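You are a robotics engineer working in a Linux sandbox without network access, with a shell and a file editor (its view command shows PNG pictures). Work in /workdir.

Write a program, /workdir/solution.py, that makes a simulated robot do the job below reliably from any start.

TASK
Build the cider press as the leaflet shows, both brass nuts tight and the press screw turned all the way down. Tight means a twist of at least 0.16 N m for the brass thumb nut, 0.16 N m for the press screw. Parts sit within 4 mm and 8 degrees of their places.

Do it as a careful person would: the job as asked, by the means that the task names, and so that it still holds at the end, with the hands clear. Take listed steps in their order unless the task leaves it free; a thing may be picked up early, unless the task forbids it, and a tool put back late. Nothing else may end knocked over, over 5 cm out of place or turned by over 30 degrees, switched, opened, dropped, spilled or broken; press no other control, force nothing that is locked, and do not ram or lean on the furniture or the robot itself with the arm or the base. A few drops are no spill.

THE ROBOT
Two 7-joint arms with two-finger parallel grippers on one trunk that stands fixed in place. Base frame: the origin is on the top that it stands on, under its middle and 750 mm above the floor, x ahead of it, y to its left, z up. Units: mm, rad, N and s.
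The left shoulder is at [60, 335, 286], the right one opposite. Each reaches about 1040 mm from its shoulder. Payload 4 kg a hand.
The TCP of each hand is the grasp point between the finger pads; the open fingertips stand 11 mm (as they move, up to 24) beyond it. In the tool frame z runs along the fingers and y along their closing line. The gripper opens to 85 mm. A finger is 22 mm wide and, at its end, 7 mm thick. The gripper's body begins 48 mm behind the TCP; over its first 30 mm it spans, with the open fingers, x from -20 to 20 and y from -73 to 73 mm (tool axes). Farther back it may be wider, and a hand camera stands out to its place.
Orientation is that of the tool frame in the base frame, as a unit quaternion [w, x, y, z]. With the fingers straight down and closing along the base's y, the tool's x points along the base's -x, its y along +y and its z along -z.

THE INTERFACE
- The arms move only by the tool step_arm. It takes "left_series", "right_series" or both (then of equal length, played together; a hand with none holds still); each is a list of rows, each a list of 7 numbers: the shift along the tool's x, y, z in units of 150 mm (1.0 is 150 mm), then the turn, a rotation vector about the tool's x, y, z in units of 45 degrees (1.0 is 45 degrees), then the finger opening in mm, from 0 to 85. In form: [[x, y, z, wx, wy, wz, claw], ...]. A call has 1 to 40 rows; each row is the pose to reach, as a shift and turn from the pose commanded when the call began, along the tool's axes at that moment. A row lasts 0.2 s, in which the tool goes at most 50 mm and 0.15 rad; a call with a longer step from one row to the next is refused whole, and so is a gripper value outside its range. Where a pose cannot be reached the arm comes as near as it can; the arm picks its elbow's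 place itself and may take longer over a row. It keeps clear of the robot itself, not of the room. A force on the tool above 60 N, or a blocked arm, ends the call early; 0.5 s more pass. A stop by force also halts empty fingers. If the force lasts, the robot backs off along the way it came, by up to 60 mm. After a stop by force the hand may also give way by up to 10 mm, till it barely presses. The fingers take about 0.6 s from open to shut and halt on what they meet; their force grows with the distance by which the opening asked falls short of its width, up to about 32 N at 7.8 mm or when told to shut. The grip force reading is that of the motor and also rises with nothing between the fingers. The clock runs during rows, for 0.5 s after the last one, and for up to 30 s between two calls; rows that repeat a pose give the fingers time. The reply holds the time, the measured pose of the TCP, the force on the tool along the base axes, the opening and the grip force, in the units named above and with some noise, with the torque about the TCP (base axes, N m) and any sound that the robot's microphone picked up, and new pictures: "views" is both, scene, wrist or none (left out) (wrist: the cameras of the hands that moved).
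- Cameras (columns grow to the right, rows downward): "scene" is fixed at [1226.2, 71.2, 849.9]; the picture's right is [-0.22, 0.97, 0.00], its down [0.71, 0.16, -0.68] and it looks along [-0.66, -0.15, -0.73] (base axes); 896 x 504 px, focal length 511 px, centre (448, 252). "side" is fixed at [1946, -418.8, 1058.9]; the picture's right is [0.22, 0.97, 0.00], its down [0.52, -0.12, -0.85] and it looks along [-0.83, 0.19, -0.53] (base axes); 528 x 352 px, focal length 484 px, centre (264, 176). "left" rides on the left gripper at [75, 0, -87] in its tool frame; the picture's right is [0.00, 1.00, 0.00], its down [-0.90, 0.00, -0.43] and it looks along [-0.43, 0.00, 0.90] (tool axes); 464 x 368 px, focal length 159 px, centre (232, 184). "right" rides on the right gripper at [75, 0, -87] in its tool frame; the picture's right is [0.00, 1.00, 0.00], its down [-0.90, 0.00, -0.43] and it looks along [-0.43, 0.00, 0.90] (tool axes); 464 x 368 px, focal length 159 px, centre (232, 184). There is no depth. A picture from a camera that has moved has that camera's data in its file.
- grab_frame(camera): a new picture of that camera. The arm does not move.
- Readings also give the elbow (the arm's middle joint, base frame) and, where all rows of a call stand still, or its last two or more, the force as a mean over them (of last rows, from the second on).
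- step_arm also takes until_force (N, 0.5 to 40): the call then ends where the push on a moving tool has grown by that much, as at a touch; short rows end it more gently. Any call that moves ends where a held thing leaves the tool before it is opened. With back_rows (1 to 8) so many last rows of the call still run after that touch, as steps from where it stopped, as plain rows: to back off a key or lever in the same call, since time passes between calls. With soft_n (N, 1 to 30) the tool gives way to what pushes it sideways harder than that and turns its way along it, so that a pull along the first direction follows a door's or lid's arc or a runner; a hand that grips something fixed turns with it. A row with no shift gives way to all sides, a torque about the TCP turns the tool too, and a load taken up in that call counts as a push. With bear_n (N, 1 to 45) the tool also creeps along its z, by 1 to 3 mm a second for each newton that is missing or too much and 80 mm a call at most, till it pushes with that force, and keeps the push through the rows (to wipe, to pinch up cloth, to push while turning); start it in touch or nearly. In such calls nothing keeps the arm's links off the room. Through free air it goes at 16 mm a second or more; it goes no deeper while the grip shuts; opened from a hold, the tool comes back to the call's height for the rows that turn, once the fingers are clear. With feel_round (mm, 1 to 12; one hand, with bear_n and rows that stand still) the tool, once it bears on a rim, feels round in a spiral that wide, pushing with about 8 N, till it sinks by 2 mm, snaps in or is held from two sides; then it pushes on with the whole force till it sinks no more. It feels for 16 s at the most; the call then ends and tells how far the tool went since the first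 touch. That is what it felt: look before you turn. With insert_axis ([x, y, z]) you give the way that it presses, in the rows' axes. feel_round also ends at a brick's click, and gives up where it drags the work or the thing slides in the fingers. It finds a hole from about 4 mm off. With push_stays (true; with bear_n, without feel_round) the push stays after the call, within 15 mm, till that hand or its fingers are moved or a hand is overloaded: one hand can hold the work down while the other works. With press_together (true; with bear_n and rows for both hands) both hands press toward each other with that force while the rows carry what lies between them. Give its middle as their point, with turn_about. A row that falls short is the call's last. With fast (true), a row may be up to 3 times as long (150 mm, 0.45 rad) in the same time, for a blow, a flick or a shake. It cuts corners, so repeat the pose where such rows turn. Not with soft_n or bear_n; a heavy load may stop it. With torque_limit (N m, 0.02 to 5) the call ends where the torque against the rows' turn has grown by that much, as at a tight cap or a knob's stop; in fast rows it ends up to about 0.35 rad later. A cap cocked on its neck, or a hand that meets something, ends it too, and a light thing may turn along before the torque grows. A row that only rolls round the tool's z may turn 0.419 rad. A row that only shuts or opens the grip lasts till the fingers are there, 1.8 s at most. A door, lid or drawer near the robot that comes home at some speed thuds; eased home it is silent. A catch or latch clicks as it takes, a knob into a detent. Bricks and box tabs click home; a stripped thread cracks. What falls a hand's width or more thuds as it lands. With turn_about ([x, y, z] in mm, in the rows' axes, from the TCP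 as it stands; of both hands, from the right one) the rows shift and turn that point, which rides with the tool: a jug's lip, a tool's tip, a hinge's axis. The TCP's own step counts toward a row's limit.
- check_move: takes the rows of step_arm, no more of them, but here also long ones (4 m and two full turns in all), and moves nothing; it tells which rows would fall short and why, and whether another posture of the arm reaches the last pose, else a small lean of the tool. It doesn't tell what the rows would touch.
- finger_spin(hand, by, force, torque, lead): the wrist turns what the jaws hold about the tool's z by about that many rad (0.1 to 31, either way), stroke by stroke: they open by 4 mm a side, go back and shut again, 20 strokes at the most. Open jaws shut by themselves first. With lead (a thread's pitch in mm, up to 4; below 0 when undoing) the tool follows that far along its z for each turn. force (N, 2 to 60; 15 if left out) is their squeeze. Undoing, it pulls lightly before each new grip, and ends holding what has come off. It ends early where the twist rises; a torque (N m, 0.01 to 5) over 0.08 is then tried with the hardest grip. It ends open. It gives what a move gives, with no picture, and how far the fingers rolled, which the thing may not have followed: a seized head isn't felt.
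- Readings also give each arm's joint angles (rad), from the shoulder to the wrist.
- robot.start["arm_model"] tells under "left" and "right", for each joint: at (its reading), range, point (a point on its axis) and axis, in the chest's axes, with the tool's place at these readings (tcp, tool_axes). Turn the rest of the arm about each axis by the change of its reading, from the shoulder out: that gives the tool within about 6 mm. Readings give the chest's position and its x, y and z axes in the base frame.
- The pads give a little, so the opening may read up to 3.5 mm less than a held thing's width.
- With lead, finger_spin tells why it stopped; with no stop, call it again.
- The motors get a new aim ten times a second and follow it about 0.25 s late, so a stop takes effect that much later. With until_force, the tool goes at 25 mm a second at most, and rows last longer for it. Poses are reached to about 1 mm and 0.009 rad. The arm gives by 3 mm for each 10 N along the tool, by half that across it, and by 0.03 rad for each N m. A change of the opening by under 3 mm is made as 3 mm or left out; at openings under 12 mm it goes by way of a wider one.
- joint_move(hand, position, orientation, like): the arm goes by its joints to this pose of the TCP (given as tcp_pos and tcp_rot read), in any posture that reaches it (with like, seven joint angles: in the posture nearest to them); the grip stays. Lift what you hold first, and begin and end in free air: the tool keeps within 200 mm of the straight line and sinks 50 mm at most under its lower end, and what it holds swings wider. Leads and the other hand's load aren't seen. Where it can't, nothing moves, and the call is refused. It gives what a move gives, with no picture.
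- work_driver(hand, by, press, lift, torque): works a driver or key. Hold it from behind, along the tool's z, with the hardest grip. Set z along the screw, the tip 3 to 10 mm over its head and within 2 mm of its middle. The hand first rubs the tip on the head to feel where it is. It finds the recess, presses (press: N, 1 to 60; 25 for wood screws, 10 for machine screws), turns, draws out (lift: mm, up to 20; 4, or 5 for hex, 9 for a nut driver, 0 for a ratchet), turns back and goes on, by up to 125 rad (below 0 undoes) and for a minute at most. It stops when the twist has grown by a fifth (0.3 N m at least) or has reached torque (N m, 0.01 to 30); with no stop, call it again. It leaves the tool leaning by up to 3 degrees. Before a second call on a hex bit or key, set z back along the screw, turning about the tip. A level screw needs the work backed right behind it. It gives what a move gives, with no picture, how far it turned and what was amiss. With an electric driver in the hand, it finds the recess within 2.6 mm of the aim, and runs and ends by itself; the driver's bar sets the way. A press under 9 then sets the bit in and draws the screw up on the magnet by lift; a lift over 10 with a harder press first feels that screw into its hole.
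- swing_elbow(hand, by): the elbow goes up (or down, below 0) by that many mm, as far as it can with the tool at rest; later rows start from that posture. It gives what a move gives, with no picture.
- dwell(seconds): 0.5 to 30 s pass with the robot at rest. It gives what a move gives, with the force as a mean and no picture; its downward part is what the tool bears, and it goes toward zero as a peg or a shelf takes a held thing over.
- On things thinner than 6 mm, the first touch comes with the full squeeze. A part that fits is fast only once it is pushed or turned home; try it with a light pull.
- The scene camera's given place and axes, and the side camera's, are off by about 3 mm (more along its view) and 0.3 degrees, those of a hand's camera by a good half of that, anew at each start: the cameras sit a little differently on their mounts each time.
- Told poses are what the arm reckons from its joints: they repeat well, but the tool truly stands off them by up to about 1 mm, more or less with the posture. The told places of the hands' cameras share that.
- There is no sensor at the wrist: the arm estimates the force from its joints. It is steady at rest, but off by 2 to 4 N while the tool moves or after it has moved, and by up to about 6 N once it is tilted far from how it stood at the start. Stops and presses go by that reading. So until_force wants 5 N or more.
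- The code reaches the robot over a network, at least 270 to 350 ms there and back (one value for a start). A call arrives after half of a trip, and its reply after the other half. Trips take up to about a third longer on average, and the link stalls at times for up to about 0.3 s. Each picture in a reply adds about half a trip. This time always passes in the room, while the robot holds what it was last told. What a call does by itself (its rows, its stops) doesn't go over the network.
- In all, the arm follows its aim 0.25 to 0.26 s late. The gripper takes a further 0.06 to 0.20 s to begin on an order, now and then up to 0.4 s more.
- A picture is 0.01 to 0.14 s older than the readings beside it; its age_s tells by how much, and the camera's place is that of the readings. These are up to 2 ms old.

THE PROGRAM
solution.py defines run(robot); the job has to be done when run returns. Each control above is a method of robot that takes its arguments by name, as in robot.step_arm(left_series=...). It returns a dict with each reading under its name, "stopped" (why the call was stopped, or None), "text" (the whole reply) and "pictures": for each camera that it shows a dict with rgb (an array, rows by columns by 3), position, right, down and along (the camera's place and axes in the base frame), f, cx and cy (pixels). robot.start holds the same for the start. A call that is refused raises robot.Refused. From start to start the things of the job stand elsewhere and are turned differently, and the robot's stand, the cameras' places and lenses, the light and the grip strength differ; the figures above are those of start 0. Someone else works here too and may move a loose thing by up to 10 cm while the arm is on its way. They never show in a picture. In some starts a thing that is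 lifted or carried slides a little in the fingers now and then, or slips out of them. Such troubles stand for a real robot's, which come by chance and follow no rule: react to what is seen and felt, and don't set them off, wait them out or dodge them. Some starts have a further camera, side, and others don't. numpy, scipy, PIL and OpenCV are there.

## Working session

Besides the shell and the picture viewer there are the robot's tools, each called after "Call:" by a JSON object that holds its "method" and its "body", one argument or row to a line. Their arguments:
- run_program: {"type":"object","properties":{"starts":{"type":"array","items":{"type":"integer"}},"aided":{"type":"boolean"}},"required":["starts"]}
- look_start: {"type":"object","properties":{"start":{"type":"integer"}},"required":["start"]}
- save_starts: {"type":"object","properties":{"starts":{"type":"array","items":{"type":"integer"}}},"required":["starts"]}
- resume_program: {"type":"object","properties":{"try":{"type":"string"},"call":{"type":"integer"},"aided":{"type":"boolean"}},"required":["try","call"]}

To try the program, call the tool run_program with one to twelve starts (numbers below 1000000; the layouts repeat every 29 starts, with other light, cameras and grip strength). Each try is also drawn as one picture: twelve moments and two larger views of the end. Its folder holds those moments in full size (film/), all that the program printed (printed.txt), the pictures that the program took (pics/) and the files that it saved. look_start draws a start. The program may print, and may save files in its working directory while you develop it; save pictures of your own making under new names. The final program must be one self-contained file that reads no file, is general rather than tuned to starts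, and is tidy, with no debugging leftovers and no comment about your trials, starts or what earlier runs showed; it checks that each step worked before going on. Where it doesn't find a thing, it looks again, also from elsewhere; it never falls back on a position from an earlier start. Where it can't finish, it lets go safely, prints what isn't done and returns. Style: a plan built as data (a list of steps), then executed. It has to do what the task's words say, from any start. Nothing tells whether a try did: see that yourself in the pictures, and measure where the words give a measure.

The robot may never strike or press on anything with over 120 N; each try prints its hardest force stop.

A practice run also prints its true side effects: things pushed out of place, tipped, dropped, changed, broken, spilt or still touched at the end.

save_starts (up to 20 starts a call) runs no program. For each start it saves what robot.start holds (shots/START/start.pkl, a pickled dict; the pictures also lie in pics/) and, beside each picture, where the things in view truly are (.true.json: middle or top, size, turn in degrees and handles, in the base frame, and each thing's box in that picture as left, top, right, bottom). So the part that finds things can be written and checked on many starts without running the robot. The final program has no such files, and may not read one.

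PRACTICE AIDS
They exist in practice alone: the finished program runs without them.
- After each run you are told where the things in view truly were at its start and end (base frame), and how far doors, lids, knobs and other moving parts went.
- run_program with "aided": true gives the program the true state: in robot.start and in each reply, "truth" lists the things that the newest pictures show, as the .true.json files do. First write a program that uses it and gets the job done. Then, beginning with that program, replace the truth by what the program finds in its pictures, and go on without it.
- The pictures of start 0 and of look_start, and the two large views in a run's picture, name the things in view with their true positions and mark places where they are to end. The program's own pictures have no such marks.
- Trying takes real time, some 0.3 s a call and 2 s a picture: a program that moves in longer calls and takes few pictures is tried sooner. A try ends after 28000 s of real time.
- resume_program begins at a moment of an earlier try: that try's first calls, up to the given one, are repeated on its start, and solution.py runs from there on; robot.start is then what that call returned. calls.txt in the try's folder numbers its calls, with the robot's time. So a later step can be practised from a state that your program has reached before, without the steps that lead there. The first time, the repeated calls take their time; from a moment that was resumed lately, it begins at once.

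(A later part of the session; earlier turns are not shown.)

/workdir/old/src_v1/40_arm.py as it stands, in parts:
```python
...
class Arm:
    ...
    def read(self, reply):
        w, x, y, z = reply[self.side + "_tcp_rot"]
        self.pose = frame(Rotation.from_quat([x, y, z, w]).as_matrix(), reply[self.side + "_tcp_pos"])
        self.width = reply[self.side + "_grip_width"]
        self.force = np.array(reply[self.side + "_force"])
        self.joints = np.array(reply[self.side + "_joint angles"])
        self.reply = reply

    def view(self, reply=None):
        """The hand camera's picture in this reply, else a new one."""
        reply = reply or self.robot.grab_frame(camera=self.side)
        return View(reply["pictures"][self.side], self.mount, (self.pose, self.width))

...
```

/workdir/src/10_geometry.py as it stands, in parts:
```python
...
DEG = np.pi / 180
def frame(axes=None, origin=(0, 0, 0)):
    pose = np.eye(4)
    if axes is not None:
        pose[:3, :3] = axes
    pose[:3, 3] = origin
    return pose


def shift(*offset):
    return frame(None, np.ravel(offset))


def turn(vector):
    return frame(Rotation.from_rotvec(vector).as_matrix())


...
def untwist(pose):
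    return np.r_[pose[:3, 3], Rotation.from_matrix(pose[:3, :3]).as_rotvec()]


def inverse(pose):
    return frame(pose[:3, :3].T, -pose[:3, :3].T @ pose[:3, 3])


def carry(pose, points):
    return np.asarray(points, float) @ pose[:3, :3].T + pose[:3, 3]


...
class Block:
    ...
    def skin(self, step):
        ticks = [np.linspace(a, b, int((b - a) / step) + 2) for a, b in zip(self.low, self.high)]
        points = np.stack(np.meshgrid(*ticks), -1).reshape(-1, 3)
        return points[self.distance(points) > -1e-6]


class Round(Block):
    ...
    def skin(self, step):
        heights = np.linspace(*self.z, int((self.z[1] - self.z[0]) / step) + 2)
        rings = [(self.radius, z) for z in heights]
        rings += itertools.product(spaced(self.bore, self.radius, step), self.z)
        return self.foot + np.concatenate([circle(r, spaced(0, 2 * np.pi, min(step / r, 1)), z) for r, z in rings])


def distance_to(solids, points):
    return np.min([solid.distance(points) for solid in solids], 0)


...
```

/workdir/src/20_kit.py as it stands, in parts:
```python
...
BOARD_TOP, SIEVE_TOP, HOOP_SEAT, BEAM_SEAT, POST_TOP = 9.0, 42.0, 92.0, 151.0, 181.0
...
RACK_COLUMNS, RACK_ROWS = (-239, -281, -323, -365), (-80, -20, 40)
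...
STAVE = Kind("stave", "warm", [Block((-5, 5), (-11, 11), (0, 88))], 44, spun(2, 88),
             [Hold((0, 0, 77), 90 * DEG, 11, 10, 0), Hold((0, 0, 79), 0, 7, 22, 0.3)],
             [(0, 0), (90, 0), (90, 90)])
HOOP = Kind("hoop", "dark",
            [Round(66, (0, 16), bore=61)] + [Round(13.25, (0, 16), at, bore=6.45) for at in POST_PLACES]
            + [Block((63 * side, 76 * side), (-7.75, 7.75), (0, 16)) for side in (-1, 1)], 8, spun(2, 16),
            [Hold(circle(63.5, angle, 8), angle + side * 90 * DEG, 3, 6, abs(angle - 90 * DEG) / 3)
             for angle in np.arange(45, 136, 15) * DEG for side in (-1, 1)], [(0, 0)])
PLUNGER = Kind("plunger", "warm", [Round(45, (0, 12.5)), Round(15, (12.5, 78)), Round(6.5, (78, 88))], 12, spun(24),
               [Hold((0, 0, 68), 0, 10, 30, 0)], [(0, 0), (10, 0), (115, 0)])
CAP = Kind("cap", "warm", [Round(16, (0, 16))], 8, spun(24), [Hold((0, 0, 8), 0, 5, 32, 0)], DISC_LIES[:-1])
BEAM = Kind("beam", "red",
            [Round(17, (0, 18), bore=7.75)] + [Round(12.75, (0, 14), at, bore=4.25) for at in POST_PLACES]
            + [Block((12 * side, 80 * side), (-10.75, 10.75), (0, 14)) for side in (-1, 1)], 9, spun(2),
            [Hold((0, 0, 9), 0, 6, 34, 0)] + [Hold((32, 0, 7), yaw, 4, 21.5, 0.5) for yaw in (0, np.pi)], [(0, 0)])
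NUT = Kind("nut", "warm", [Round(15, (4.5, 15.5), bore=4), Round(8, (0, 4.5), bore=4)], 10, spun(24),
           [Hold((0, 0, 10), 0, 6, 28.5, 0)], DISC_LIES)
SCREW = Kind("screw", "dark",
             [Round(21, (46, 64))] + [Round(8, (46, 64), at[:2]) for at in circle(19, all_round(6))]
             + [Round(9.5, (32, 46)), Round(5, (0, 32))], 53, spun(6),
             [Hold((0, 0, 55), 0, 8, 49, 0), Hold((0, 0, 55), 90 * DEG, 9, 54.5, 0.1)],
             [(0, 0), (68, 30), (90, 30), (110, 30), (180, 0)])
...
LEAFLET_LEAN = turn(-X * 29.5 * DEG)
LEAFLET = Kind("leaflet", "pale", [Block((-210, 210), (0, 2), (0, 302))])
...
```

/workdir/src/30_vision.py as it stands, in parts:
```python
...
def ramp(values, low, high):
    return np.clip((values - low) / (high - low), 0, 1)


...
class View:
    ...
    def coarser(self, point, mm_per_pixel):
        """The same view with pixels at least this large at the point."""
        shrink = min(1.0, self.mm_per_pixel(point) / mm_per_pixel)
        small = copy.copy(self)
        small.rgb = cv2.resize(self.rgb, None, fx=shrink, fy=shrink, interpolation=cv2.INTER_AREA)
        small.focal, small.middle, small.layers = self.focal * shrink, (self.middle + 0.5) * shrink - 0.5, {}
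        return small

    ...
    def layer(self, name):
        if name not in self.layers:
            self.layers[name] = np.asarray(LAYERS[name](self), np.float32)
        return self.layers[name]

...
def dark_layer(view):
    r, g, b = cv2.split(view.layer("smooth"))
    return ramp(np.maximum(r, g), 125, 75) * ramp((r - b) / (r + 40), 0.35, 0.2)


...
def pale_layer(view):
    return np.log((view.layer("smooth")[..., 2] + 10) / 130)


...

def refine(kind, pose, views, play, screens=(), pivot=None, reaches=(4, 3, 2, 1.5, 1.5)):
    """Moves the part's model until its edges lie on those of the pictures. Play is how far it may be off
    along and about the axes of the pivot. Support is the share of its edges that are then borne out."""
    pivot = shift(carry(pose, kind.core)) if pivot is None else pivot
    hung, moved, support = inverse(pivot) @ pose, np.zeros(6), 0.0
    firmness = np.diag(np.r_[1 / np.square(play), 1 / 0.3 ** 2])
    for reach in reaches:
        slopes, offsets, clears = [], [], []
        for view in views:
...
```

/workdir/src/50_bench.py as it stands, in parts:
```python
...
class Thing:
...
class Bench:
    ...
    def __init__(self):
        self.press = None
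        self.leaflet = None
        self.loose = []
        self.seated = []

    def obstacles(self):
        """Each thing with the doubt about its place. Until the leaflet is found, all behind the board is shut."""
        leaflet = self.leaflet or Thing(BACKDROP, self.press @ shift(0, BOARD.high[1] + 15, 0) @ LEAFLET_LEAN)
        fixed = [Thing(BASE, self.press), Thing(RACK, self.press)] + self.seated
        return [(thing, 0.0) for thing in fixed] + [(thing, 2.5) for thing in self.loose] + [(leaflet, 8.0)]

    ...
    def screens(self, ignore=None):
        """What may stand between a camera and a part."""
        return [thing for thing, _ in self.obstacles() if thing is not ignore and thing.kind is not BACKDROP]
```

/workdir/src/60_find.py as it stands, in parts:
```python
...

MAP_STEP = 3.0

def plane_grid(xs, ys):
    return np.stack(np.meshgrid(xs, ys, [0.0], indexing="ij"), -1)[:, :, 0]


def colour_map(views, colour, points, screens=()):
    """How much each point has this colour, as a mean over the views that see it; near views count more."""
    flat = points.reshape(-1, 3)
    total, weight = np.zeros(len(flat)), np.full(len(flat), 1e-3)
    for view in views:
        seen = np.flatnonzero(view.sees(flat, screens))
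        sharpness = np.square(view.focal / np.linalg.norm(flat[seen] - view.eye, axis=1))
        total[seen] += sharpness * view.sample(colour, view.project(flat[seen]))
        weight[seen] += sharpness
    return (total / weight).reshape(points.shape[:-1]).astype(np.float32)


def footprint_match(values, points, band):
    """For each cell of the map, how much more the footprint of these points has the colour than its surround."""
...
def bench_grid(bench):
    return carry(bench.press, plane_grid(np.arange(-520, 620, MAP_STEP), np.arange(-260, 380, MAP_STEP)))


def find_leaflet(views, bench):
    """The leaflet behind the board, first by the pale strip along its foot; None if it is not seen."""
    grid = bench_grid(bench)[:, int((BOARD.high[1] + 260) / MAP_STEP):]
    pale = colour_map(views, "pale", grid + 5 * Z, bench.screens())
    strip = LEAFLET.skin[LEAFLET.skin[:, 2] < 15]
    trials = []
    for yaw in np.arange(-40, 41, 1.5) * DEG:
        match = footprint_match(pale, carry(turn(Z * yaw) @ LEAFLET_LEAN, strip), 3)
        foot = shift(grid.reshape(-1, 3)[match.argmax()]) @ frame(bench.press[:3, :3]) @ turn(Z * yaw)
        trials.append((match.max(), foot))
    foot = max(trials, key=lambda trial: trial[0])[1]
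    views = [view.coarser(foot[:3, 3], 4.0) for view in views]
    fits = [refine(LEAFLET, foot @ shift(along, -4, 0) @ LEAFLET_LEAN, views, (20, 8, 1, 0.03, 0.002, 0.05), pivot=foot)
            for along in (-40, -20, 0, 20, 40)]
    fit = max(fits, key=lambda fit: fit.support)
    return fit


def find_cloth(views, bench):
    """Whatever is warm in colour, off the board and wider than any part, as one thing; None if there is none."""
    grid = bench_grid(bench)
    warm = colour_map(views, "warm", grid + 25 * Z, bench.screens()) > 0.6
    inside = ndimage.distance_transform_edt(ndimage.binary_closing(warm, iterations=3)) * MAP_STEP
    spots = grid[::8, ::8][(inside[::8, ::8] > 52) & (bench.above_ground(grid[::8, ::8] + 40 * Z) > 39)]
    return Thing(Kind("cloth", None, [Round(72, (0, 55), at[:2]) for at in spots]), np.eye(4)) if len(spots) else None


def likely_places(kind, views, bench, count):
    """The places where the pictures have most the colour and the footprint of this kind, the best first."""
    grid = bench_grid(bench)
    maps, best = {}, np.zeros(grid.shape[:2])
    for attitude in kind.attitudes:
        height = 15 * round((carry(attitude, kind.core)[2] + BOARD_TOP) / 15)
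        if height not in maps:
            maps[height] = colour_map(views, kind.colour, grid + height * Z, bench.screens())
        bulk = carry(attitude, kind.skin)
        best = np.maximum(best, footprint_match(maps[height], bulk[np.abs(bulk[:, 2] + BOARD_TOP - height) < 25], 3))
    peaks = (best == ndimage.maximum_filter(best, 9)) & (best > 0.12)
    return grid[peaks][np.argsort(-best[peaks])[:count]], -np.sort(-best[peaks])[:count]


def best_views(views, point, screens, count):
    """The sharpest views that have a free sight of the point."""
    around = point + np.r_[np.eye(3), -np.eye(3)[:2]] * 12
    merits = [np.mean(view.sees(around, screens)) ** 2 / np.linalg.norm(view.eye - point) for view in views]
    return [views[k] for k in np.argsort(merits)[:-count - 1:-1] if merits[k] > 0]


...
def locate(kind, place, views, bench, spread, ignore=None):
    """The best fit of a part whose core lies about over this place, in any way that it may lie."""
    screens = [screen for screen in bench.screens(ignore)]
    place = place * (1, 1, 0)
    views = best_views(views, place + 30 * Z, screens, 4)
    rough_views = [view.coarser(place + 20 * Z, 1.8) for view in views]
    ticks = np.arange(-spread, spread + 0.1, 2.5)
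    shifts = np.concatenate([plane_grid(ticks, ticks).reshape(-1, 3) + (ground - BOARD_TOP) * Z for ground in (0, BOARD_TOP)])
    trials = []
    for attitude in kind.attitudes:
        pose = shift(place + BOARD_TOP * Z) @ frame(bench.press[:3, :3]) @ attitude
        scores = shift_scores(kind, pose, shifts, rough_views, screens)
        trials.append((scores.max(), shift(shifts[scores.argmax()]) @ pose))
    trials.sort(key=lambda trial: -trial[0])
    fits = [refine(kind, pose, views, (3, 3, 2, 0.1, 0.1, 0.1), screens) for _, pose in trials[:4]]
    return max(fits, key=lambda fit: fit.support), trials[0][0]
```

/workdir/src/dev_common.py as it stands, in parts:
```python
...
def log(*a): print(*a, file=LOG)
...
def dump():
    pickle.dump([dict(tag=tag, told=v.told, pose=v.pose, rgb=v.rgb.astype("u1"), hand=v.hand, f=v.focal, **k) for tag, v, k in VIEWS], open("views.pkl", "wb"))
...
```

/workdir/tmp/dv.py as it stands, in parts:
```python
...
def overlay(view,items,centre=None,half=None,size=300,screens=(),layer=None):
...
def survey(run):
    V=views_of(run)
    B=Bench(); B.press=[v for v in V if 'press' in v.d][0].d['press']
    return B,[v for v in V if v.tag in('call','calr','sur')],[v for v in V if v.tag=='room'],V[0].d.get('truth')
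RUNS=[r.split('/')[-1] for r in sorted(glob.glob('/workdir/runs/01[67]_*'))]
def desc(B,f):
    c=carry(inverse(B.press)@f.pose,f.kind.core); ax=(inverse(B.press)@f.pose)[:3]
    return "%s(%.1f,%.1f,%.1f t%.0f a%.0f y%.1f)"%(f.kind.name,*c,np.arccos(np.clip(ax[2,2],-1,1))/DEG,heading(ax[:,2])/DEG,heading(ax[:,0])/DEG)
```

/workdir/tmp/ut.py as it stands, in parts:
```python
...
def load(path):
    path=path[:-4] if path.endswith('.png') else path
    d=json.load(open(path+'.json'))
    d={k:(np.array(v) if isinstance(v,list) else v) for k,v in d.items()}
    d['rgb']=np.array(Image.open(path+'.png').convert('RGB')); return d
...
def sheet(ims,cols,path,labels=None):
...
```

View /workdir/tmp/a.png

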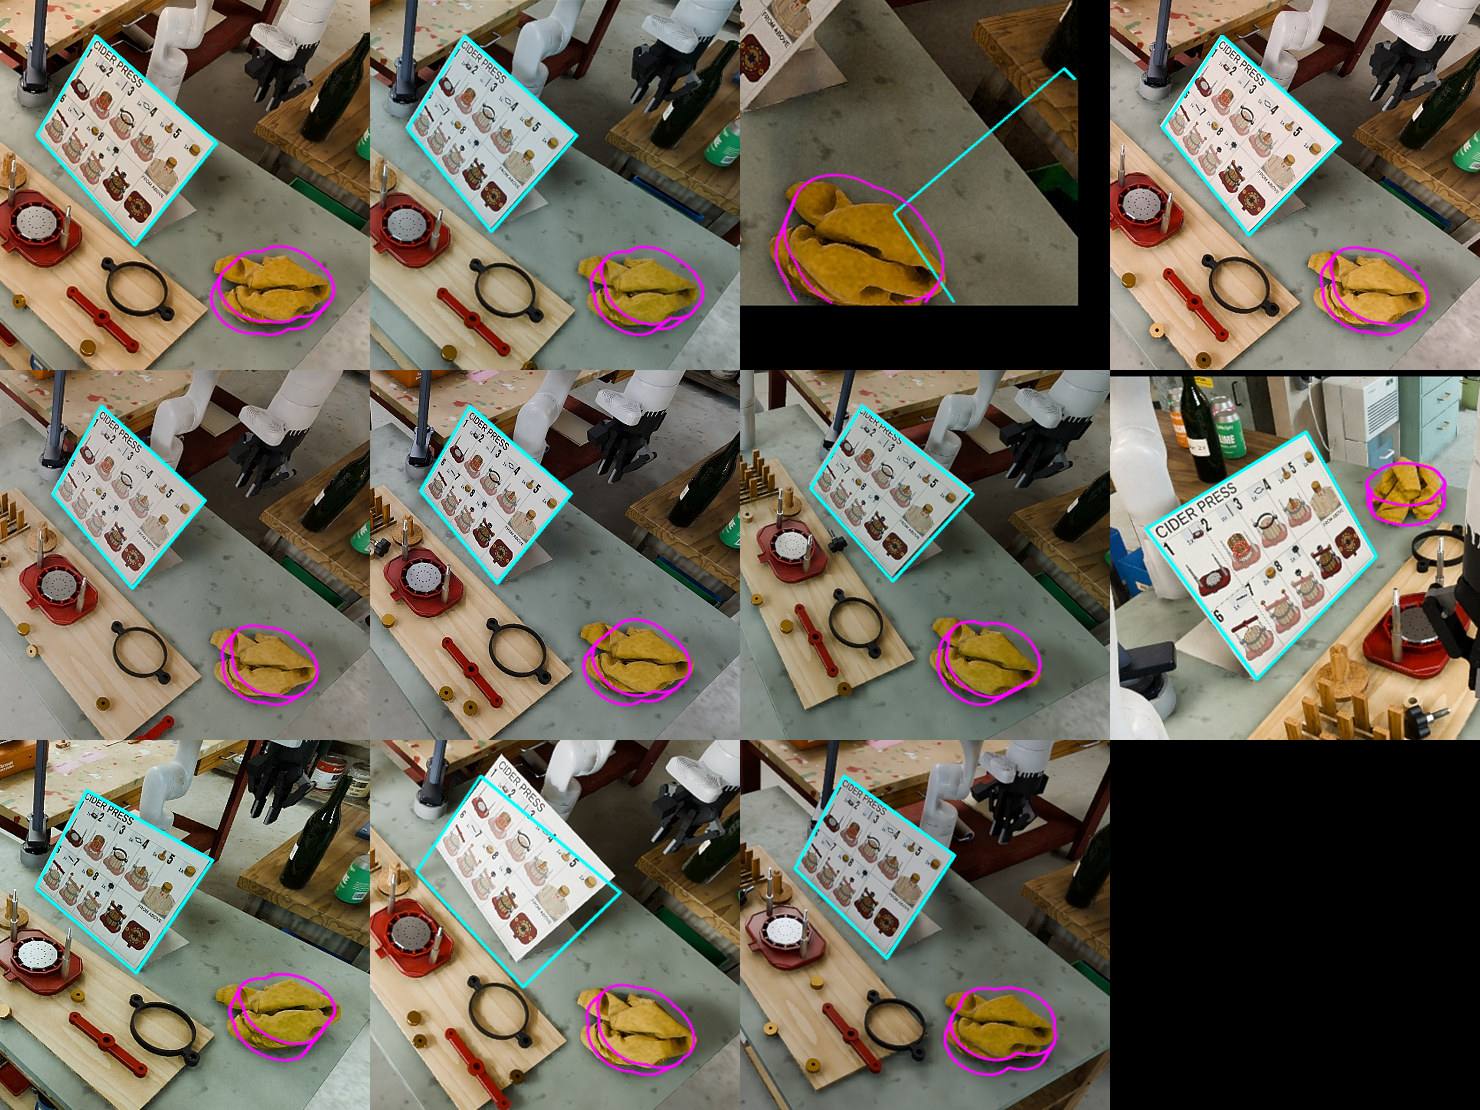

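```bash
cd /workdir && python - <<'E'
p='src/60_find.py'
s=open(p).read()
a=s.index('def find_leaflet'); b=s.index('def find_cloth')
s=s[:a]+'''def peaks_of(match, count, least):
    """The cells of the highest separate peaks of the map."""
    cells = np.argwhere((match == ndimage.maximum_filter(match, 9)) & (match > least))
    return [tuple(cell) for cell in cells[np.argsort(-match[tuple(cells.T)])[:count]]]


def find_leaflet(views, bench):
    """The leaflet behind the board, first by the pale strip along its foot; None if it is not seen."""
    grid = carry(bench.press, plane_grid(np.arange(-450, 450, MAP_STEP), np.arange(145, 380, MAP_STEP)))
    pale = colour_map(views, "pale", grid + 5 * Z, bench.screens())
    strip = LEAFLET.skin[LEAFLET.skin[:, 2] < 15]
    yaws = np.arange(-40, 41, 1.5) * DEG
    matches = np.array([footprint_match(pale, carry(turn(Z * yaw) @ LEAFLET_LEAN, strip), 3) for yaw in yaws])
    views = [view.coarser(carry(bench.press, 200 * Y), 4.0) for view in views]
    for k, row, column in peaks_of(matches, 8, 0.02):
        foot = shift(grid[row, column]) @ frame(bench.press[:3, :3]) @ turn(Z * yaws[k])
        fit = best_of(refine(LEAFLET, foot @ shift(along, -4, 0) @ LEAFLET_LEAN, views, (20, 8, 1, 0.02, 0.002, 0.05),
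                             pivot=foot) for along in (-40, -20, 0, 20, 40))
        if fit.support > 0.58:
            return Thing(LEAFLET, fit.pose)
    return None


'''+s[b:]
s=s.replace('''    peaks = (best == ndimage.maximum_filter(best, 9)) & (best > 0.12)
    return grid[peaks][np.argsort(-best[peaks])[:count]], -np.sort(-best[peaks])[:count]''','''    return [(grid[cell], best[cell]) for cell in peaks_of(best, count, 0.12)]''')
s=s.replace('''    return max(fits, key=lambda fit: fit.support), trials[0][0]''','''    return best_of(fits)''')
open(p,'w').write(s)
p='src/30_vision.py'
s=open(p).read()
s=s.replace('''np.log((view.layer("smooth")[..., 2] + 10) / 130)''','''np.log(np.maximum(view.layer("smooth")[..., 2], 50) / 50)''')
s=s.replace('''def refine(''','''def best_of(fits):
    return max(fits, key=lambda fit: fit.support)


def refine(''')
open(p,'w').write(s)
p='src/50_bench.py'
s=open(p).read()
s=s.replace('''        self.leaflet = None
''','''        self.leaflet = None
        self.cloth = None
''')
s=s.replace('''        return [(thing, 0.0) for thing in fixed] + [(thing, 2.5) for thing in self.loose] + [(leaflet, 8.0)]''','''        loose = self.loose + [self.cloth] * bool(self.cloth)
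        return [(thing, 0.0) for thing in fixed] + [(thing, 2.5) for thing in loose] + [(leaflet, 6.0)]''')
open(p,'w').write(s)
E
cat > tmp/t_find.py <<'E'
from dv import *
ims=[]
for run in RUNS[int(sys.argv[1]):int(sys.argv[2])]:
    B,vs,room,T=survey(run); t=time.time()
    B.leaflet=find_leaflet(vs+room,B); B.cloth=find_cloth(vs+room,B)
    print(run,desc(B,B.leaflet) if B.leaflet else None)
    st=[Thing(STAVE,B.press@shift(u,v,9)) for u in RACK_COLUMNS for v in RACK_ROWS]; B.loose=list(st)
    out=[]
    for s in st:
        sc=B.screens(s); bv=best_views(vs,s.middle+35*Z,sc,4)
        f=refine(STAVE,s.pose,bv,(1,3,.5,.02,.02,.03),sc); e=untwist(inverse(s.pose)@f.pose)
        out.append('%.2f(%.1f,%.1f)'%(f.support,*(carry(inverse(s.pose)@f.pose,77*Z))[:2]))
    print('  ',' '.join(out))
    for kinds,n in (((HOOP,),1),((BEAM,),1),((PLUNGER,),1),((SCREW,),1),((CAP,NUT),3)):
        res=[]
        for p,s in likely_places(kinds[-1],vs+room,B,n+2):
            fs=[locate(k,p,vs,B,10) for k in kinds]; res.append((best_of(fs),s,fs))
        res.sort(key=lambda r:-r[0].support)
        for f,s,fs in res[:n]:
            print('  ',desc(B,f),'%.2f'%s,['%.2f'%g.support for g in fs]); B.loose.append(Thing(f.kind,f.pose))
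        print('       rest',[('%.2f %.2f'%(r[1],r[0].support)) for r in res[n:]])
    print('  time %.0f'%(time.time()-t))
E
cd tmp && (OMP_NUM_THREADS=1 python t_find.py 0 5 > o1.txt & OMP_NUM_THREADS=1 python t_find.py 5 11 > o2.txt; wait; cat o1.txt o2.txt)
```

```text
016_start10 leaflet(-29.2,194.5,4.1 t30 a79 y-10.8)
   0.58(-0.4,0.0) 0.51(-0.3,-0.4) 0.50(-0.3,-0.1) 0.56(-0.4,-0.1) 0.43(-0.6,-0.2) 0.55(-0.3,-0.3) 0.56(0.4,0.5) 0.39(0.8,-0.4) 0.57(-0.3,-0.4) 0.64(0.4,-0.1) 0.63(0.0,-0.3) 0.69(-0.3,-0.3)
   hoop(265.1,52.6,17.9 t0 a177 y0.1) 0.59 ['0.58']
       rest ['0.18 0.12', '0.18 0.10']
   beam(265.2,-61.3,17.7 t2 a-90 y-0.0) 0.75 ['0.70']
       rest ['0.39 0.20']
   plunger(-165.2,64.9,22.3 t1 a-37 y10.0) 0.41 ['0.56']
       rest ['0.35 0.31', '0.27 0.15']
   screw(-59.7,-148.8,33.4 t92 a118 y-149.5) 0.55 ['0.54']
       rest ['0.44 0.14', '0.50 0.14']
   nut(428.4,-131.3,9.6 t1 a-52 y0.0) 0.80 ['0.46', '0.68']
   cap(292.7,-134.7,16.9 t1 a73 y-0.0) 0.63 ['0.66', '0.33']
   nut(117.8,-163.1,13.9 t49 a-96 y-89.8) 0.62 ['0.38', '0.40']
       rest ['0.59 0.38', '0.59 0.31']
  time 43
017_start29 leaflet(-70.7,218.2,3.3 t29 a75 y-14.6)
   0.48(-0.7,-0.2) 0.40(-0.2,-0.7) 0.31(-0.1,-0.3) 0.41(-0.6,-0.5) 0.27(-0.2,-0.5) 0.46(-0.4,-0.5) 0.49(1.0,0.1) 0.26(2.1,2.4) 0.33(-0.2,-0.8) 0.50(0.8,-0.5) 0.41(1.0,-0.0) 0.47(0.1,-0.4)
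   hoop(266.3,53.0,16.3 t0 a-120 y0.1) 0.61 ['0.53']
       rest ['0.23 0.06', '0.22 0.06']
   beam(265.9,-60.9,17.9 t4 a-87 y0.2) 0.78 ['0.57']
       rest ['0.17 0.14']
   plunger(358.2,245.3,50.7 t114 a31 y-150.0) 0.40 ['0.28']
       rest ['0.40 0.22', '0.39 0.13']
   screw(-182.2,-22.0,34.2 t91 a83 y174.8) 0.63 ['0.37']
       rest ['0.49 0.23', '0.47 0.13']
   cap(282.7,-153.7,16.1 t1 a18 y-0.0) 0.57 ['0.64', '0.36']
   cap(359.2,278.6,17.1 t45 a150 y150.0) 0.42 ['0.34', '0.28']
   nut(412.8,-51.3,11.8 t28 a-6 y-0.1) 0.69 ['0.24', '0.33']
       rest ['0.62 0.31', '0.57 0.23']
  time 38
017_start33 leaflet(-16.5,217.0,4.6 t30 a94 y3.6)
   0.48(-0.1,0.3) 0.53(-0.2,-0.2) 0.45(-0.1,-0.3) 0.54(0.0,0.2) 0.46(0.0,-0.2) 0.57(-0.3,-0.2) 0.58(0.7,0.3) 0.41(0.0,-0.2) 0.52(-0.2,-0.4) 0.62(0.6,0.2) 0.61(0.2,-0.0) 0.58(0.1,0.0)
   hoop(265.5,52.9,17.4 t2 a-121 y-0.1) 0.55 ['0.60']
       rest ['0.20 0.16', '0.20 0.00']
   beam(265.9,-61.0,16.8 t2 a-73 y0.1) 0.76 ['0.66']
       rest []
   plunger(-165.6,65.5,21.0 t1 a-39 y-169.9) 0.37 ['0.57']
       rest ['0.34 0.29', '0.33 0.17']
   screw(-300.4,278.3,34.0 t67 a-20 y33.8) 0.49 ['0.19']
       rest ['0.43 0.14', '0.44 0.00']
   cap(148.8,-122.7,16.8 t2 a-18 y0.0) 0.51 ['0.65', '0.37']
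   nut(66.7,-165.1,11.6 t14 a-88 y-90.0) 0.62 ['0.43', '0.62']
   nut(366.0,293.6,14.4 t50 a112 y120.2) 0.59 ['0.29', '0.39']
       rest ['0.58 0.32', '0.61 0.00']
  time 36
017_start35 leaflet(-3.8,207.4,3.2 t29 a80 y-9.5)
   0.51(-0.4,0.2) 0.43(0.1,-0.0) 0.45(-0.0,0.6) 0.45(-0.0,0.0) 0.33(-0.1,-0.5) 0.46(-0.0,-0.3) 0.52(0.3,0.5) 0.32(1.6,0.4) 0.39(0.0,-0.5) 0.59(0.5,0.0) 0.41(0.7,0.1) 0.49(0.4,-0.1)
   hoop(290.5,50.1,17.3 t1 a152 y10.3) 0.64 ['0.55']
       rest ['0.19 0.14', '0.18 0.11']
   beam(265.1,-62.0,18.2 t2 a-99 y-0.3) 0.80 ['0.57']
       rest ['0.17 0.14']
   plunger(-93.5,-164.7,23.1 t10 a-87 y-70.0) 0.38 ['0.57']
       rest ['0.37 0.30', '0.38 0.18']
   screw(-147.3,-33.4,33.1 t91 a-1 y91.1) 0.62 ['0.46']
       rest ['0.49 0.14', '0.51 0.00']
   cap(137.8,-145.8,16.3 t2 a-43 y0.0) 0.66 ['0.62', '0.42']
   nut(367.2,-131.7,19.2 t2 a-49 y0.0) 0.74 ['0.57', '0.60']
   nut(264.5,-166.0,11.3 t16 a-92 y-90.0) 0.52 ['0.37', '0.53']
       rest ['0.51 0.31', '0.53 0.22']
  time 38
017_start38 leaflet(-105.0,192.8,3.2 t29 a84 y-5.6)
   0.55(0.1,0.1) 0.54(0.1,-0.2) 0.45(0.4,0.3) 0.53(0.2,0.2) 0.40(0.1,-0.4) 0.50(0.2,0.3) 0.54(0.1,0.3) 0.44(0.1,-0.2) 0.45(0.4,0.2) 0.65(0.3,0.1) 0.48(0.4,0.4) 0.49(0.5,0.3)
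   hoop(264.9,51.9,17.3 t0 a-135 y0.0) 0.70 ['0.60']
       rest ['0.20 0.13', '0.21 0.11']
   beam(429.2,-98.2,9.4 t2 a174 y89.9) 0.78 ['0.75']
       rest ['0.17 0.28', '0.12 0.14']
   plunger(-165.4,65.0,22.1 t1 a-47 y10.0) 0.37 ['0.51']
       rest ['0.34 0.26', '0.35 0.19']
   screw(-172.6,-98.9,33.7 t90 a83 y173.9) 0.56 ['0.48']
       rest ['0.52 0.20', '0.53 0.15']
   nut(311.9,-111.0,19.4 t2 a-37 y0.0) 0.62 ['0.50', '0.67']
   nut(105.4,-164.1,14.1 t50 a-86 y-90.2) 0.55 ['0.32', '0.44']
   nut(353.9,251.1,11.0 t30 a33 y30.0) 0.54 ['0.20', '0.41']
       rest ['0.62 0.32', '0.46 0.28']
  time 40
017_start41 leaflet(-93.0,194.9,2.3 t30 a83 y-6.8)
   0.54(-0.3,-0.4) 0.55(-0.2,-0.3) 0.43(-0.3,-0.3) 0.54(-0.1,-0.1) 0.46(-0.2,-0.5) 0.42(-0.6,-0.0) 0.54(-0.2,-0.2) 0.51(-0.1,-0.3) 0.53(0.0,0.0) 0.65(0.3,-0.1) 0.55(-0.0,-0.1) 0.58(0.0,-0.1)
   hoop(286.4,66.9,17.0 t1 a-88 y0.9) 0.65 ['0.55']
       rest ['0.21 0.00', '0.21 0.00']
   beam(263.9,-59.0,17.2 t1 a-66 y-179.8) 0.82 ['0.70']
       rest ['0.16 0.30', '0.15 0.19']
   plunger(-165.3,64.9,21.4 t0 a-14 y0.0) 0.44 ['0.46']
       rest ['0.54 0.27', '0.48 0.25']
   screw(-154.2,-32.6,32.8 t91 a15 y106.4) 0.69 ['0.42']
       rest ['0.43 0.28', '0.48 0.14']
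   nut(328.8,-116.7,18.7 t0 a-15 y0.0) 0.62 ['0.45', '0.58']
   cap(47.2,-146.0,11.9 t7 a-155 y-150.0) 0.45 ['0.53', '0.32']
   nut(274.1,-140.4,19.2 t2 a106 y0.0) 0.64 ['0.37', '0.42']
       rest ['0.54 0.30', '0.46 0.23']
  time 41
017_start42 leaflet(-27.5,201.4,3.8 t30 a95 y5.6)
   0.60(0.0,0.3) 0.47(-0.0,0.1) 0.45(0.0,0.6) 0.53(-0.2,0.5) 0.43(-0.1,0.0) 0.57(-0.3,-0.0) 0.55(0.4,0.6) 0.40(1.1,0.0) 0.49(-0.3,-0.1) 0.65(0.3,0.5) 0.56(0.1,0.2) 0.61(0.1,0.2)
   hoop(265.6,52.7,16.5 t1 a-120 y-0.2) 0.62 ['0.55']
       rest ['0.22 0.09', '0.22 0.00']
   beam(265.2,-61.5,17.3 t0 a30 y-0.1) 0.77 ['0.58']
       rest []
   plunger(-165.1,65.7,21.4 t1 a-75 y10.0) 0.43 ['0.50']
       rest ['0.42 0.30', '0.39 0.17']
   screw(44.0,126.8,28.1 t88 a-7 y79.4) 0.50 ['0.41']
       rest ['0.47 0.15', '0.48 0.15']
   cap(209.7,-112.5,16.2 t1 a4 y-0.0) 0.65 ['0.70', '0.29']
   nut(111.9,-153.4,18.5 t1 a118 y0.0) 0.62 ['0.56', '0.69']
   nut(398.5,-58.7,18.6 t1 a21 y-0.0) 0.68 ['0.59', '0.63']
       rest ['0.57 0.27', '0.57 0.00']
  time 41
017_start46 leaflet(-13.5,210.1,3.8 t29 a90 y0.1)
   0.52(0.5,0.6) 0.40(-0.2,0.2) 0.33(-0.3,-0.1) 0.43(-0.2,0.6) 0.36(-0.1,0.3) 0.45(-0.5,0.0) 0.50(0.8,0.7) 0.32(1.8,0.4) 0.43(-0.3,-0.0) 0.60(0.2,0.4) 0.49(-0.1,0.1) 0.54(0.3,0.3)
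   hoop(281.6,85.3,17.9 t1 a160 y176.9) 0.55 ['0.55']
       rest ['0.22 0.05', '0.21 0.00']
   beam(264.1,-62.0,19.7 t3 a-77 y-0.3) 0.69 ['0.60']
       rest []
   plunger(-165.3,65.7,22.2 t1 a-73 y10.0) 0.41 ['0.46']
       rest ['0.34 0.00', '0.34 0.00']
   screw(-199.8,-97.8,34.3 t88 a142 y-131.6) 0.57 ['0.39']
       rest ['0.53 0.00', '0.44 0.00']
   nut(425.8,-119.7,11.3 t1 a-110 y-0.0) 0.71 ['0.47', '0.63']
   cap(195.9,-160.2,14.5 t32 a-91 y-90.0) 0.67 ['0.61', '0.42']
   nut(419.1,169.9,14.6 t44 a63 y60.0) 0.53 ['0.26', '0.34']
       rest ['0.59 0.33', '0.56 0.00']
  time 33
017_start48 leaflet(-39.7,201.4,5.1 t30 a81 y-9.3)
   0.58(-0.1,0.1) 0.47(-0.3,-0.4) 0.45(-0.4,-0.3) 0.52(-0.1,-0.0) 0.46(-0.1,-0.3) 0.53(-0.4,-0.2) 0.54(0.7,-0.0) 0.41(-0.0,-0.5) 0.54(-0.4,-0.3) 0.61(0.4,-0.1) 0.64(0.1,-0.2) 0.57(-0.0,-0.2)
   hoop(319.2,58.1,17.4 t1 a-138 y166.4) 0.50 ['0.57']
       rest ['0.18 0.11', '0.19 0.08']
   beam(265.3,-60.9,17.6 t1 a-61 y0.0) 0.71 ['0.65']
       rest []
   plunger(-165.4,65.4,21.9 t1 a-53 y0.0) 0.41 ['0.50']
       rest ['0.40 0.28', '0.44 0.14']
   screw(-99.4,-141.9,33.7 t92 a75 y169.3) 0.47 ['0.47']
       rest ['0.44 0.17', '0.46 0.16']
   cap(63.2,-162.8,14.0 t28 a-90 y-90.0) 0.66 ['0.71', '0.33']
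   nut(422.8,-133.4,9.4 t1 a31 y-0.0) 0.82 ['0.48', '0.63']
   nut(141.8,-11.8,19.2 t8 a40 y30.1) 0.64 ['0.58', '0.61']
       rest ['0.70 0.00', '0.64 0.00']
  time 40
017_start52 leaflet(-15.7,215.9,3.5 t30 a81 y-9.6)
   0.54(0.0,0.0) 0.50(0.2,-0.3) 0.51(0.4,0.1) 0.51(0.0,0.1) 0.36(0.1,-0.6) 0.50(0.1,0.0) 0.56(0.9,0.6) 0.30(2.4,2.0) 0.39(0.5,-0.5) 0.61(0.9,0.0) 0.54(1.1,0.2) 0.54(0.3,-0.2)
   hoop(264.0,52.6,17.7 t0 a-150 y0.1) 0.61 ['0.50']
       rest ['0.21 0.00', '0.20 0.00']
   beam(334.6,-74.0,17.3 t4 a-84 y-1.0) 0.83 ['0.53']
       rest ['0.24 0.11']
   plunger(367.1,264.3,41.2 t111 a-14 y164.9) 0.33 ['0.37']
       rest ['0.45 0.19', '0.35 0.14']
   screw(-164.6,-70.2,61.8 t1 a-83 y-0.1) 0.74 ['0.62']
       rest ['0.47 0.20', '0.49 0.13']
   cap(175.5,-119.7,16.3 t1 a157 y0.0) 0.72 ['0.65', '0.33']
   nut(225.4,-140.5,19.5 t2 a-14 y0.0) 0.70 ['0.54', '0.63']
   cap(397.9,-15.4,14.7 t26 a-153 y-150.1) 0.72 ['0.53', '0.52']
       rest ['0.52 0.38', '0.50 0.34']
  time 43
017_start55 leaflet(-46.0,185.1,4.1 t29 a93 y2.8)
   0.62(-0.1,0.3) 0.53(-0.0,-0.1) 0.47(0.1,0.0) 0.53(0.0,0.2) 0.51(-0.0,-0.1) 0.56(-0.1,-0.1) 0.58(0.4,0.5) 0.45(1.3,-0.0) 0.56(-0.1,-0.1) 0.65(0.5,0.3) 0.62(0.1,0.1) 0.66(-0.1,0.0)
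   hoop(347.2,80.6,17.1 t0 a-143 y-2.4) 0.37 ['0.63']
       rest ['0.21 0.00', '0.21 0.00']
   beam(329.2,-24.2,17.4 t1 a-98 y2.0) 0.75 ['0.69']
       rest []
   plunger(-165.8,65.3,21.4 t1 a-17 y0.0) 0.39 ['0.61']
       rest ['0.38 0.57', '0.39 0.27']
   screw(-183.5,-41.3,34.2 t90 a-75 y15.0) 0.64 ['0.47']
       rest ['0.60 0.00', '0.59 0.00']
   nut(354.7,-135.1,19.9 t1 a-63 y0.0) 0.66 ['0.65', '0.73']
   nut(229.1,-165.9,12.6 t13 a-79 y-60.1) 0.77 ['0.53', '0.71']
   cap(166.0,-8.1,16.6 t2 a-131 y-0.0) 0.67 ['0.68', '0.40']
       rest ['0.60 0.37', '0.57 0.34']
  time 33
```

```bash
cd /workdir && python - <<'E'
p='src/60_find.py'
s=open(p).read()
s=s.replace('MAP_STEP = 3.0','MAP_STEP = 3.5')
s=s.replace('''plane_grid(np.arange(-520, 620, MAP_STEP), np.arange(-260, 380, MAP_STEP))''','''plane_grid(np.arange(-500, 580, MAP_STEP), np.arange(-250, 340, MAP_STEP))''')
s=s.replace('grid[::8, ::8]','grid[::7, ::7]').replace('inside[::8, ::8]','inside[::7, ::7]')
s=s.replace('''    total, weight = np.zeros(len(flat)), np.full(len(flat), 1e-3)''','''    total, weight = np.zeros(len(flat)), np.full(len(flat), 0.1)''')
s=s.replace('''    return [(grid[cell], best[cell]) for cell in peaks_of(best, count, 0.12)]''','''    if bench.leaflet:
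        across, behind, _ = np.moveaxis(carry(inverse(bench.leaflet.pose), grid), -1, 0)
        best[(behind > 0) & (np.abs(across) < 260)] = 0
    if bench.cloth and kind.colour == "warm":
        best[distance_to(bench.cloth.kind.solids, grid) < 50] = 0
    return [(grid[cell], best[cell]) for cell in peaks_of(best, count, 0.12)]''')
s=s.replace('''height = 15 * round((carry(attitude, kind.core)[2] + BOARD_TOP) / 15)''','''height = min((17, 35, 58), key=lambda level: abs(carry(attitude, kind.core)[2] + 5 - level))''')
open(p,'w').write(s)
p='src/30_vision.py'
s=open(p).read()
s=s.replace('ramp(np.maximum(r, g), 125, 75)','ramp(np.maximum(r, g), 115, 50)')
open(p,'w').write(s)
p='tmp/t_find.py'
s=open(p).read()
s=s.replace("    print('  ',' '.join(out))\n","")
s=s.replace("""            print('  ',desc(B,f),'%.2f'%s,['%.2f'%g.support for g in fs]); B.loose.append(Thing(f.kind,f.pose))
        print('       rest',[('%.2f %.2f'%(r[1],r[0].support)) for r in res[n:]])""","""            if kinds[0] is CAP or kinds[0] is SCREW or f.support<.45: print('  ',desc(B,f),'%.2f'%s,['%.2f'%g.support for g in fs])
            if f.support<.5 and kinds[0] is CAP:
                for v in best_views(vs,carry(f.pose,f.kind.core)+15*Z,B.screens(),4): ims.append(overlay(v,[(f.kind,f.pose)],size=185))
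            B.loose.append(Thing(f.kind,f.pose))
        for r in res[n:]:
            if r[0].support>.3: print('       rest','%.2f %.2f'%(r[1],r[0].support),desc(B,r[0]))""")
s+="pickle.dump(ims,open('ims%s.pkl'%sys.argv[1],'wb'))\n"
open(p,'w').write(s)
E
cd tmp && (OMP_NUM_THREADS=1 python t_find.py 0 5 > o1.txt & OMP_NUM_THREADS=1 python t_find.py 5 11 > o2.txt; wait; cat o1.txt o2.txt; python -c "
from ut import *
sheet(pickle.load(open('ims0.pkl','rb'))+pickle.load(open('ims5.pkl','rb')),8,'a.png')")
```

```text
016_start10 leaflet(-29.2,194.5,4.0 t30 a79 y-10.8)
   screw(-59.7,-148.8,33.4 t92 a118 y-149.5) 0.48 ['0.54']
   nut(428.2,-131.2,9.8 t1 a-60 y0.0) 0.72 ['0.46', '0.67']
   cap(292.5,-134.6,17.0 t1 a75 y-0.0) 0.59 ['0.66', '0.34']
   nut(117.8,-163.0,14.0 t49 a-96 y-89.8) 0.70 ['0.36', '0.40']
       rest 0.34 0.37 cap(-234.1,44.0,16.0 t48 a-180 y180.0)
       rest 0.45 0.33 cap(-52.3,-133.9,11.9 t17 a90 y90.0)
  time 33
017_start29 leaflet(-70.7,218.2,3.3 t29 a75 y-14.6)
   plunger(-165.9,65.1,21.1 t1 a-21 y10.0) 0.37 ['0.44']
   screw(-182.2,-22.0,34.2 t91 a83 y174.8) 0.61 ['0.36']
   cap(282.6,-153.7,16.1 t1 a18 y-0.0) 0.53 ['0.63', '0.36']
   nut(412.7,-51.3,12.0 t28 a-7 y-0.1) 0.67 ['0.25', '0.33']
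   cap(361.0,-158.5,11.3 t18 a120 y120.0) 0.62 ['0.30', '0.29']
  time 34
017_start33 leaflet(-16.5,217.0,4.6 t30 a94 y3.6)
   screw(-64.3,181.7,25.6 t68 a157 y-147.9) 0.43 ['0.45']
   nut(313.2,-117.7,17.1 t3 a37 y-0.0) 0.44 ['0.58', '0.66']
   cap(148.8,-122.7,16.8 t2 a-17 y0.0) 0.52 ['0.65', '0.35']
   nut(66.7,-165.1,11.5 t14 a-87 y-90.0) 0.59 ['0.41', '0.62']
  time 33
017_start35 leaflet(-3.8,207.4,3.2 t29 a80 y-9.5)
   plunger(338.6,245.3,50.6 t116 a60 y-120.0) 0.21 ['0.25']
   screw(-147.3,-33.4,33.1 t91 a-1 y90.9) 0.52 ['0.46']
   cap(137.8,-145.8,16.3 t2 a-46 y0.0) 0.67 ['0.62', '0.38']
   nut(367.2,-131.7,19.1 t2 a-43 y0.0) 0.72 ['0.58', '0.60']
   nut(264.4,-166.0,11.4 t16 a-91 y-90.0) 0.47 ['0.37', '0.53']
       rest 0.49 0.33 cap(-93.8,-165.6,21.1 t19 a88 y90.0)
  time 33
017_start38 leaflet(-105.0,192.8,3.2 t29 a84 y-5.6)
   screw(-172.3,-99.0,34.0 t89 a82 y170.7) 0.46 ['0.50']
   cap(44.0,-147.8,16.9 t1 a-81 y0.0) 0.41 ['0.71', '0.36']
   nut(311.8,-110.9,19.5 t2 a-39 y0.0) 0.62 ['0.52', '0.67']
   nut(-261.8,7.4,22.6 t45 a179 y-180.0) 0.35 ['0.32', '0.45']
       rest 0.61 0.44 nut(105.4,-164.1,14.1 t50 a-86 y-90.1)
  time 36
017_start41 leaflet(-93.0,194.9,2.3 t30 a83 y-6.8)
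   screw(-154.2,-32.6,32.8 t91 a15 y106.1) 0.62 ['0.42']
   nut(-261.8,16.5,23.0 t44 a-179 y-151.1) 0.33 ['0.51', '0.62']
   nut(328.9,-116.8,18.7 t0 a-23 y0.0) 0.59 ['0.44', '0.58']
   cap(47.7,-147.3,9.9 t1 a98 y0.0) 0.44 ['0.55', '0.33']
       rest 0.59 0.42 nut(274.1,-140.3,19.1 t1 a120 y0.0)
       rest 0.31 0.33 cap(-235.7,53.0,15.2 t45 a-179 y180.0)
  time 33
017_start42 leaflet(-27.5,201.4,3.8 t30 a95 y5.6)
   screw(42.8,124.5,34.4 t89 a-7 y82.2) 0.48 ['0.44']
   cap(209.7,-112.5,16.2 t1 a3 y-0.0) 0.64 ['0.70', '0.32']
   nut(111.9,-153.2,18.5 t0 a-167 y-0.0) 0.63 ['0.55', '0.69']
   nut(398.5,-58.7,18.6 t1 a28 y-0.0) 0.68 ['0.59', '0.63']
  time 33
017_start46 leaflet(-13.5,210.1,3.8 t29 a90 y0.1)
   screw(-199.9,-97.8,34.1 t88 a142 y-131.6) 0.50 ['0.39']
   nut(425.8,-119.7,11.3 t1 a-119 y-0.0) 0.64 ['0.49', '0.64']
   nut(114.1,-151.0,20.1 t10 a-64 y-60.0) 0.52 ['0.52', '0.54']
   cap(196.5,-160.1,14.0 t29 a151 y150.0) 0.63 ['0.45', '0.42']
  time 32
017_start48 leaflet(-39.7,201.4,5.1 t30 a81 y-9.3)
   screw(-99.4,-141.8,33.8 t92 a75 y169.1) 0.42 ['0.47']
   cap(63.2,-162.8,14.0 t28 a-90 y-90.0) 0.65 ['0.71', '0.33']
   nut(423.0,-133.4,9.2 t1 a31 y-0.0) 0.79 ['0.49', '0.63']
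   nut(141.9,-11.8,18.8 t10 a3 y0.0) 0.66 ['0.57', '0.58']
  time 34
017_start52 leaflet(-15.7,215.9,3.5 t30 a81 y-9.6)
       rest 0.33 0.39 plunger(362.7,253.0,39.8 t114 a46 y-134.9)
   screw(-164.6,-70.2,61.8 t1 a-87 y-0.0) 0.52 ['0.62']
   cap(175.5,-119.7,16.3 t1 a155 y0.0) 0.71 ['0.65', '0.33']
   nut(225.4,-140.5,19.4 t1 a-15 y0.0) 0.68 ['0.54', '0.64']
   nut(396.1,-16.2,19.8 t2 a16 y-0.0) 0.70 ['0.50', '0.52']
       rest 0.53 0.33 nut(369.9,-59.0,14.9 t91 a-89 y90.7)
  time 36
017_start55 leaflet(-46.0,185.1,4.1 t29 a93 y2.8)
   screw(-183.6,-41.3,34.3 t90 a-75 y14.9) 0.62 ['0.46']
   nut(354.7,-135.0,19.9 t1 a-61 y0.0) 0.66 ['0.61', '0.73']
   nut(229.2,-166.0,12.6 t13 a-79 y-60.1) 0.72 ['0.52', '0.71']
   cap(166.0,-8.1,16.6 t1 a-136 y-0.0) 0.68 ['0.68', '0.43']
       rest 0.30 0.32 nut(377.6,-5.3,14.3 t88 a-89 y-88.9)
  time 32
```

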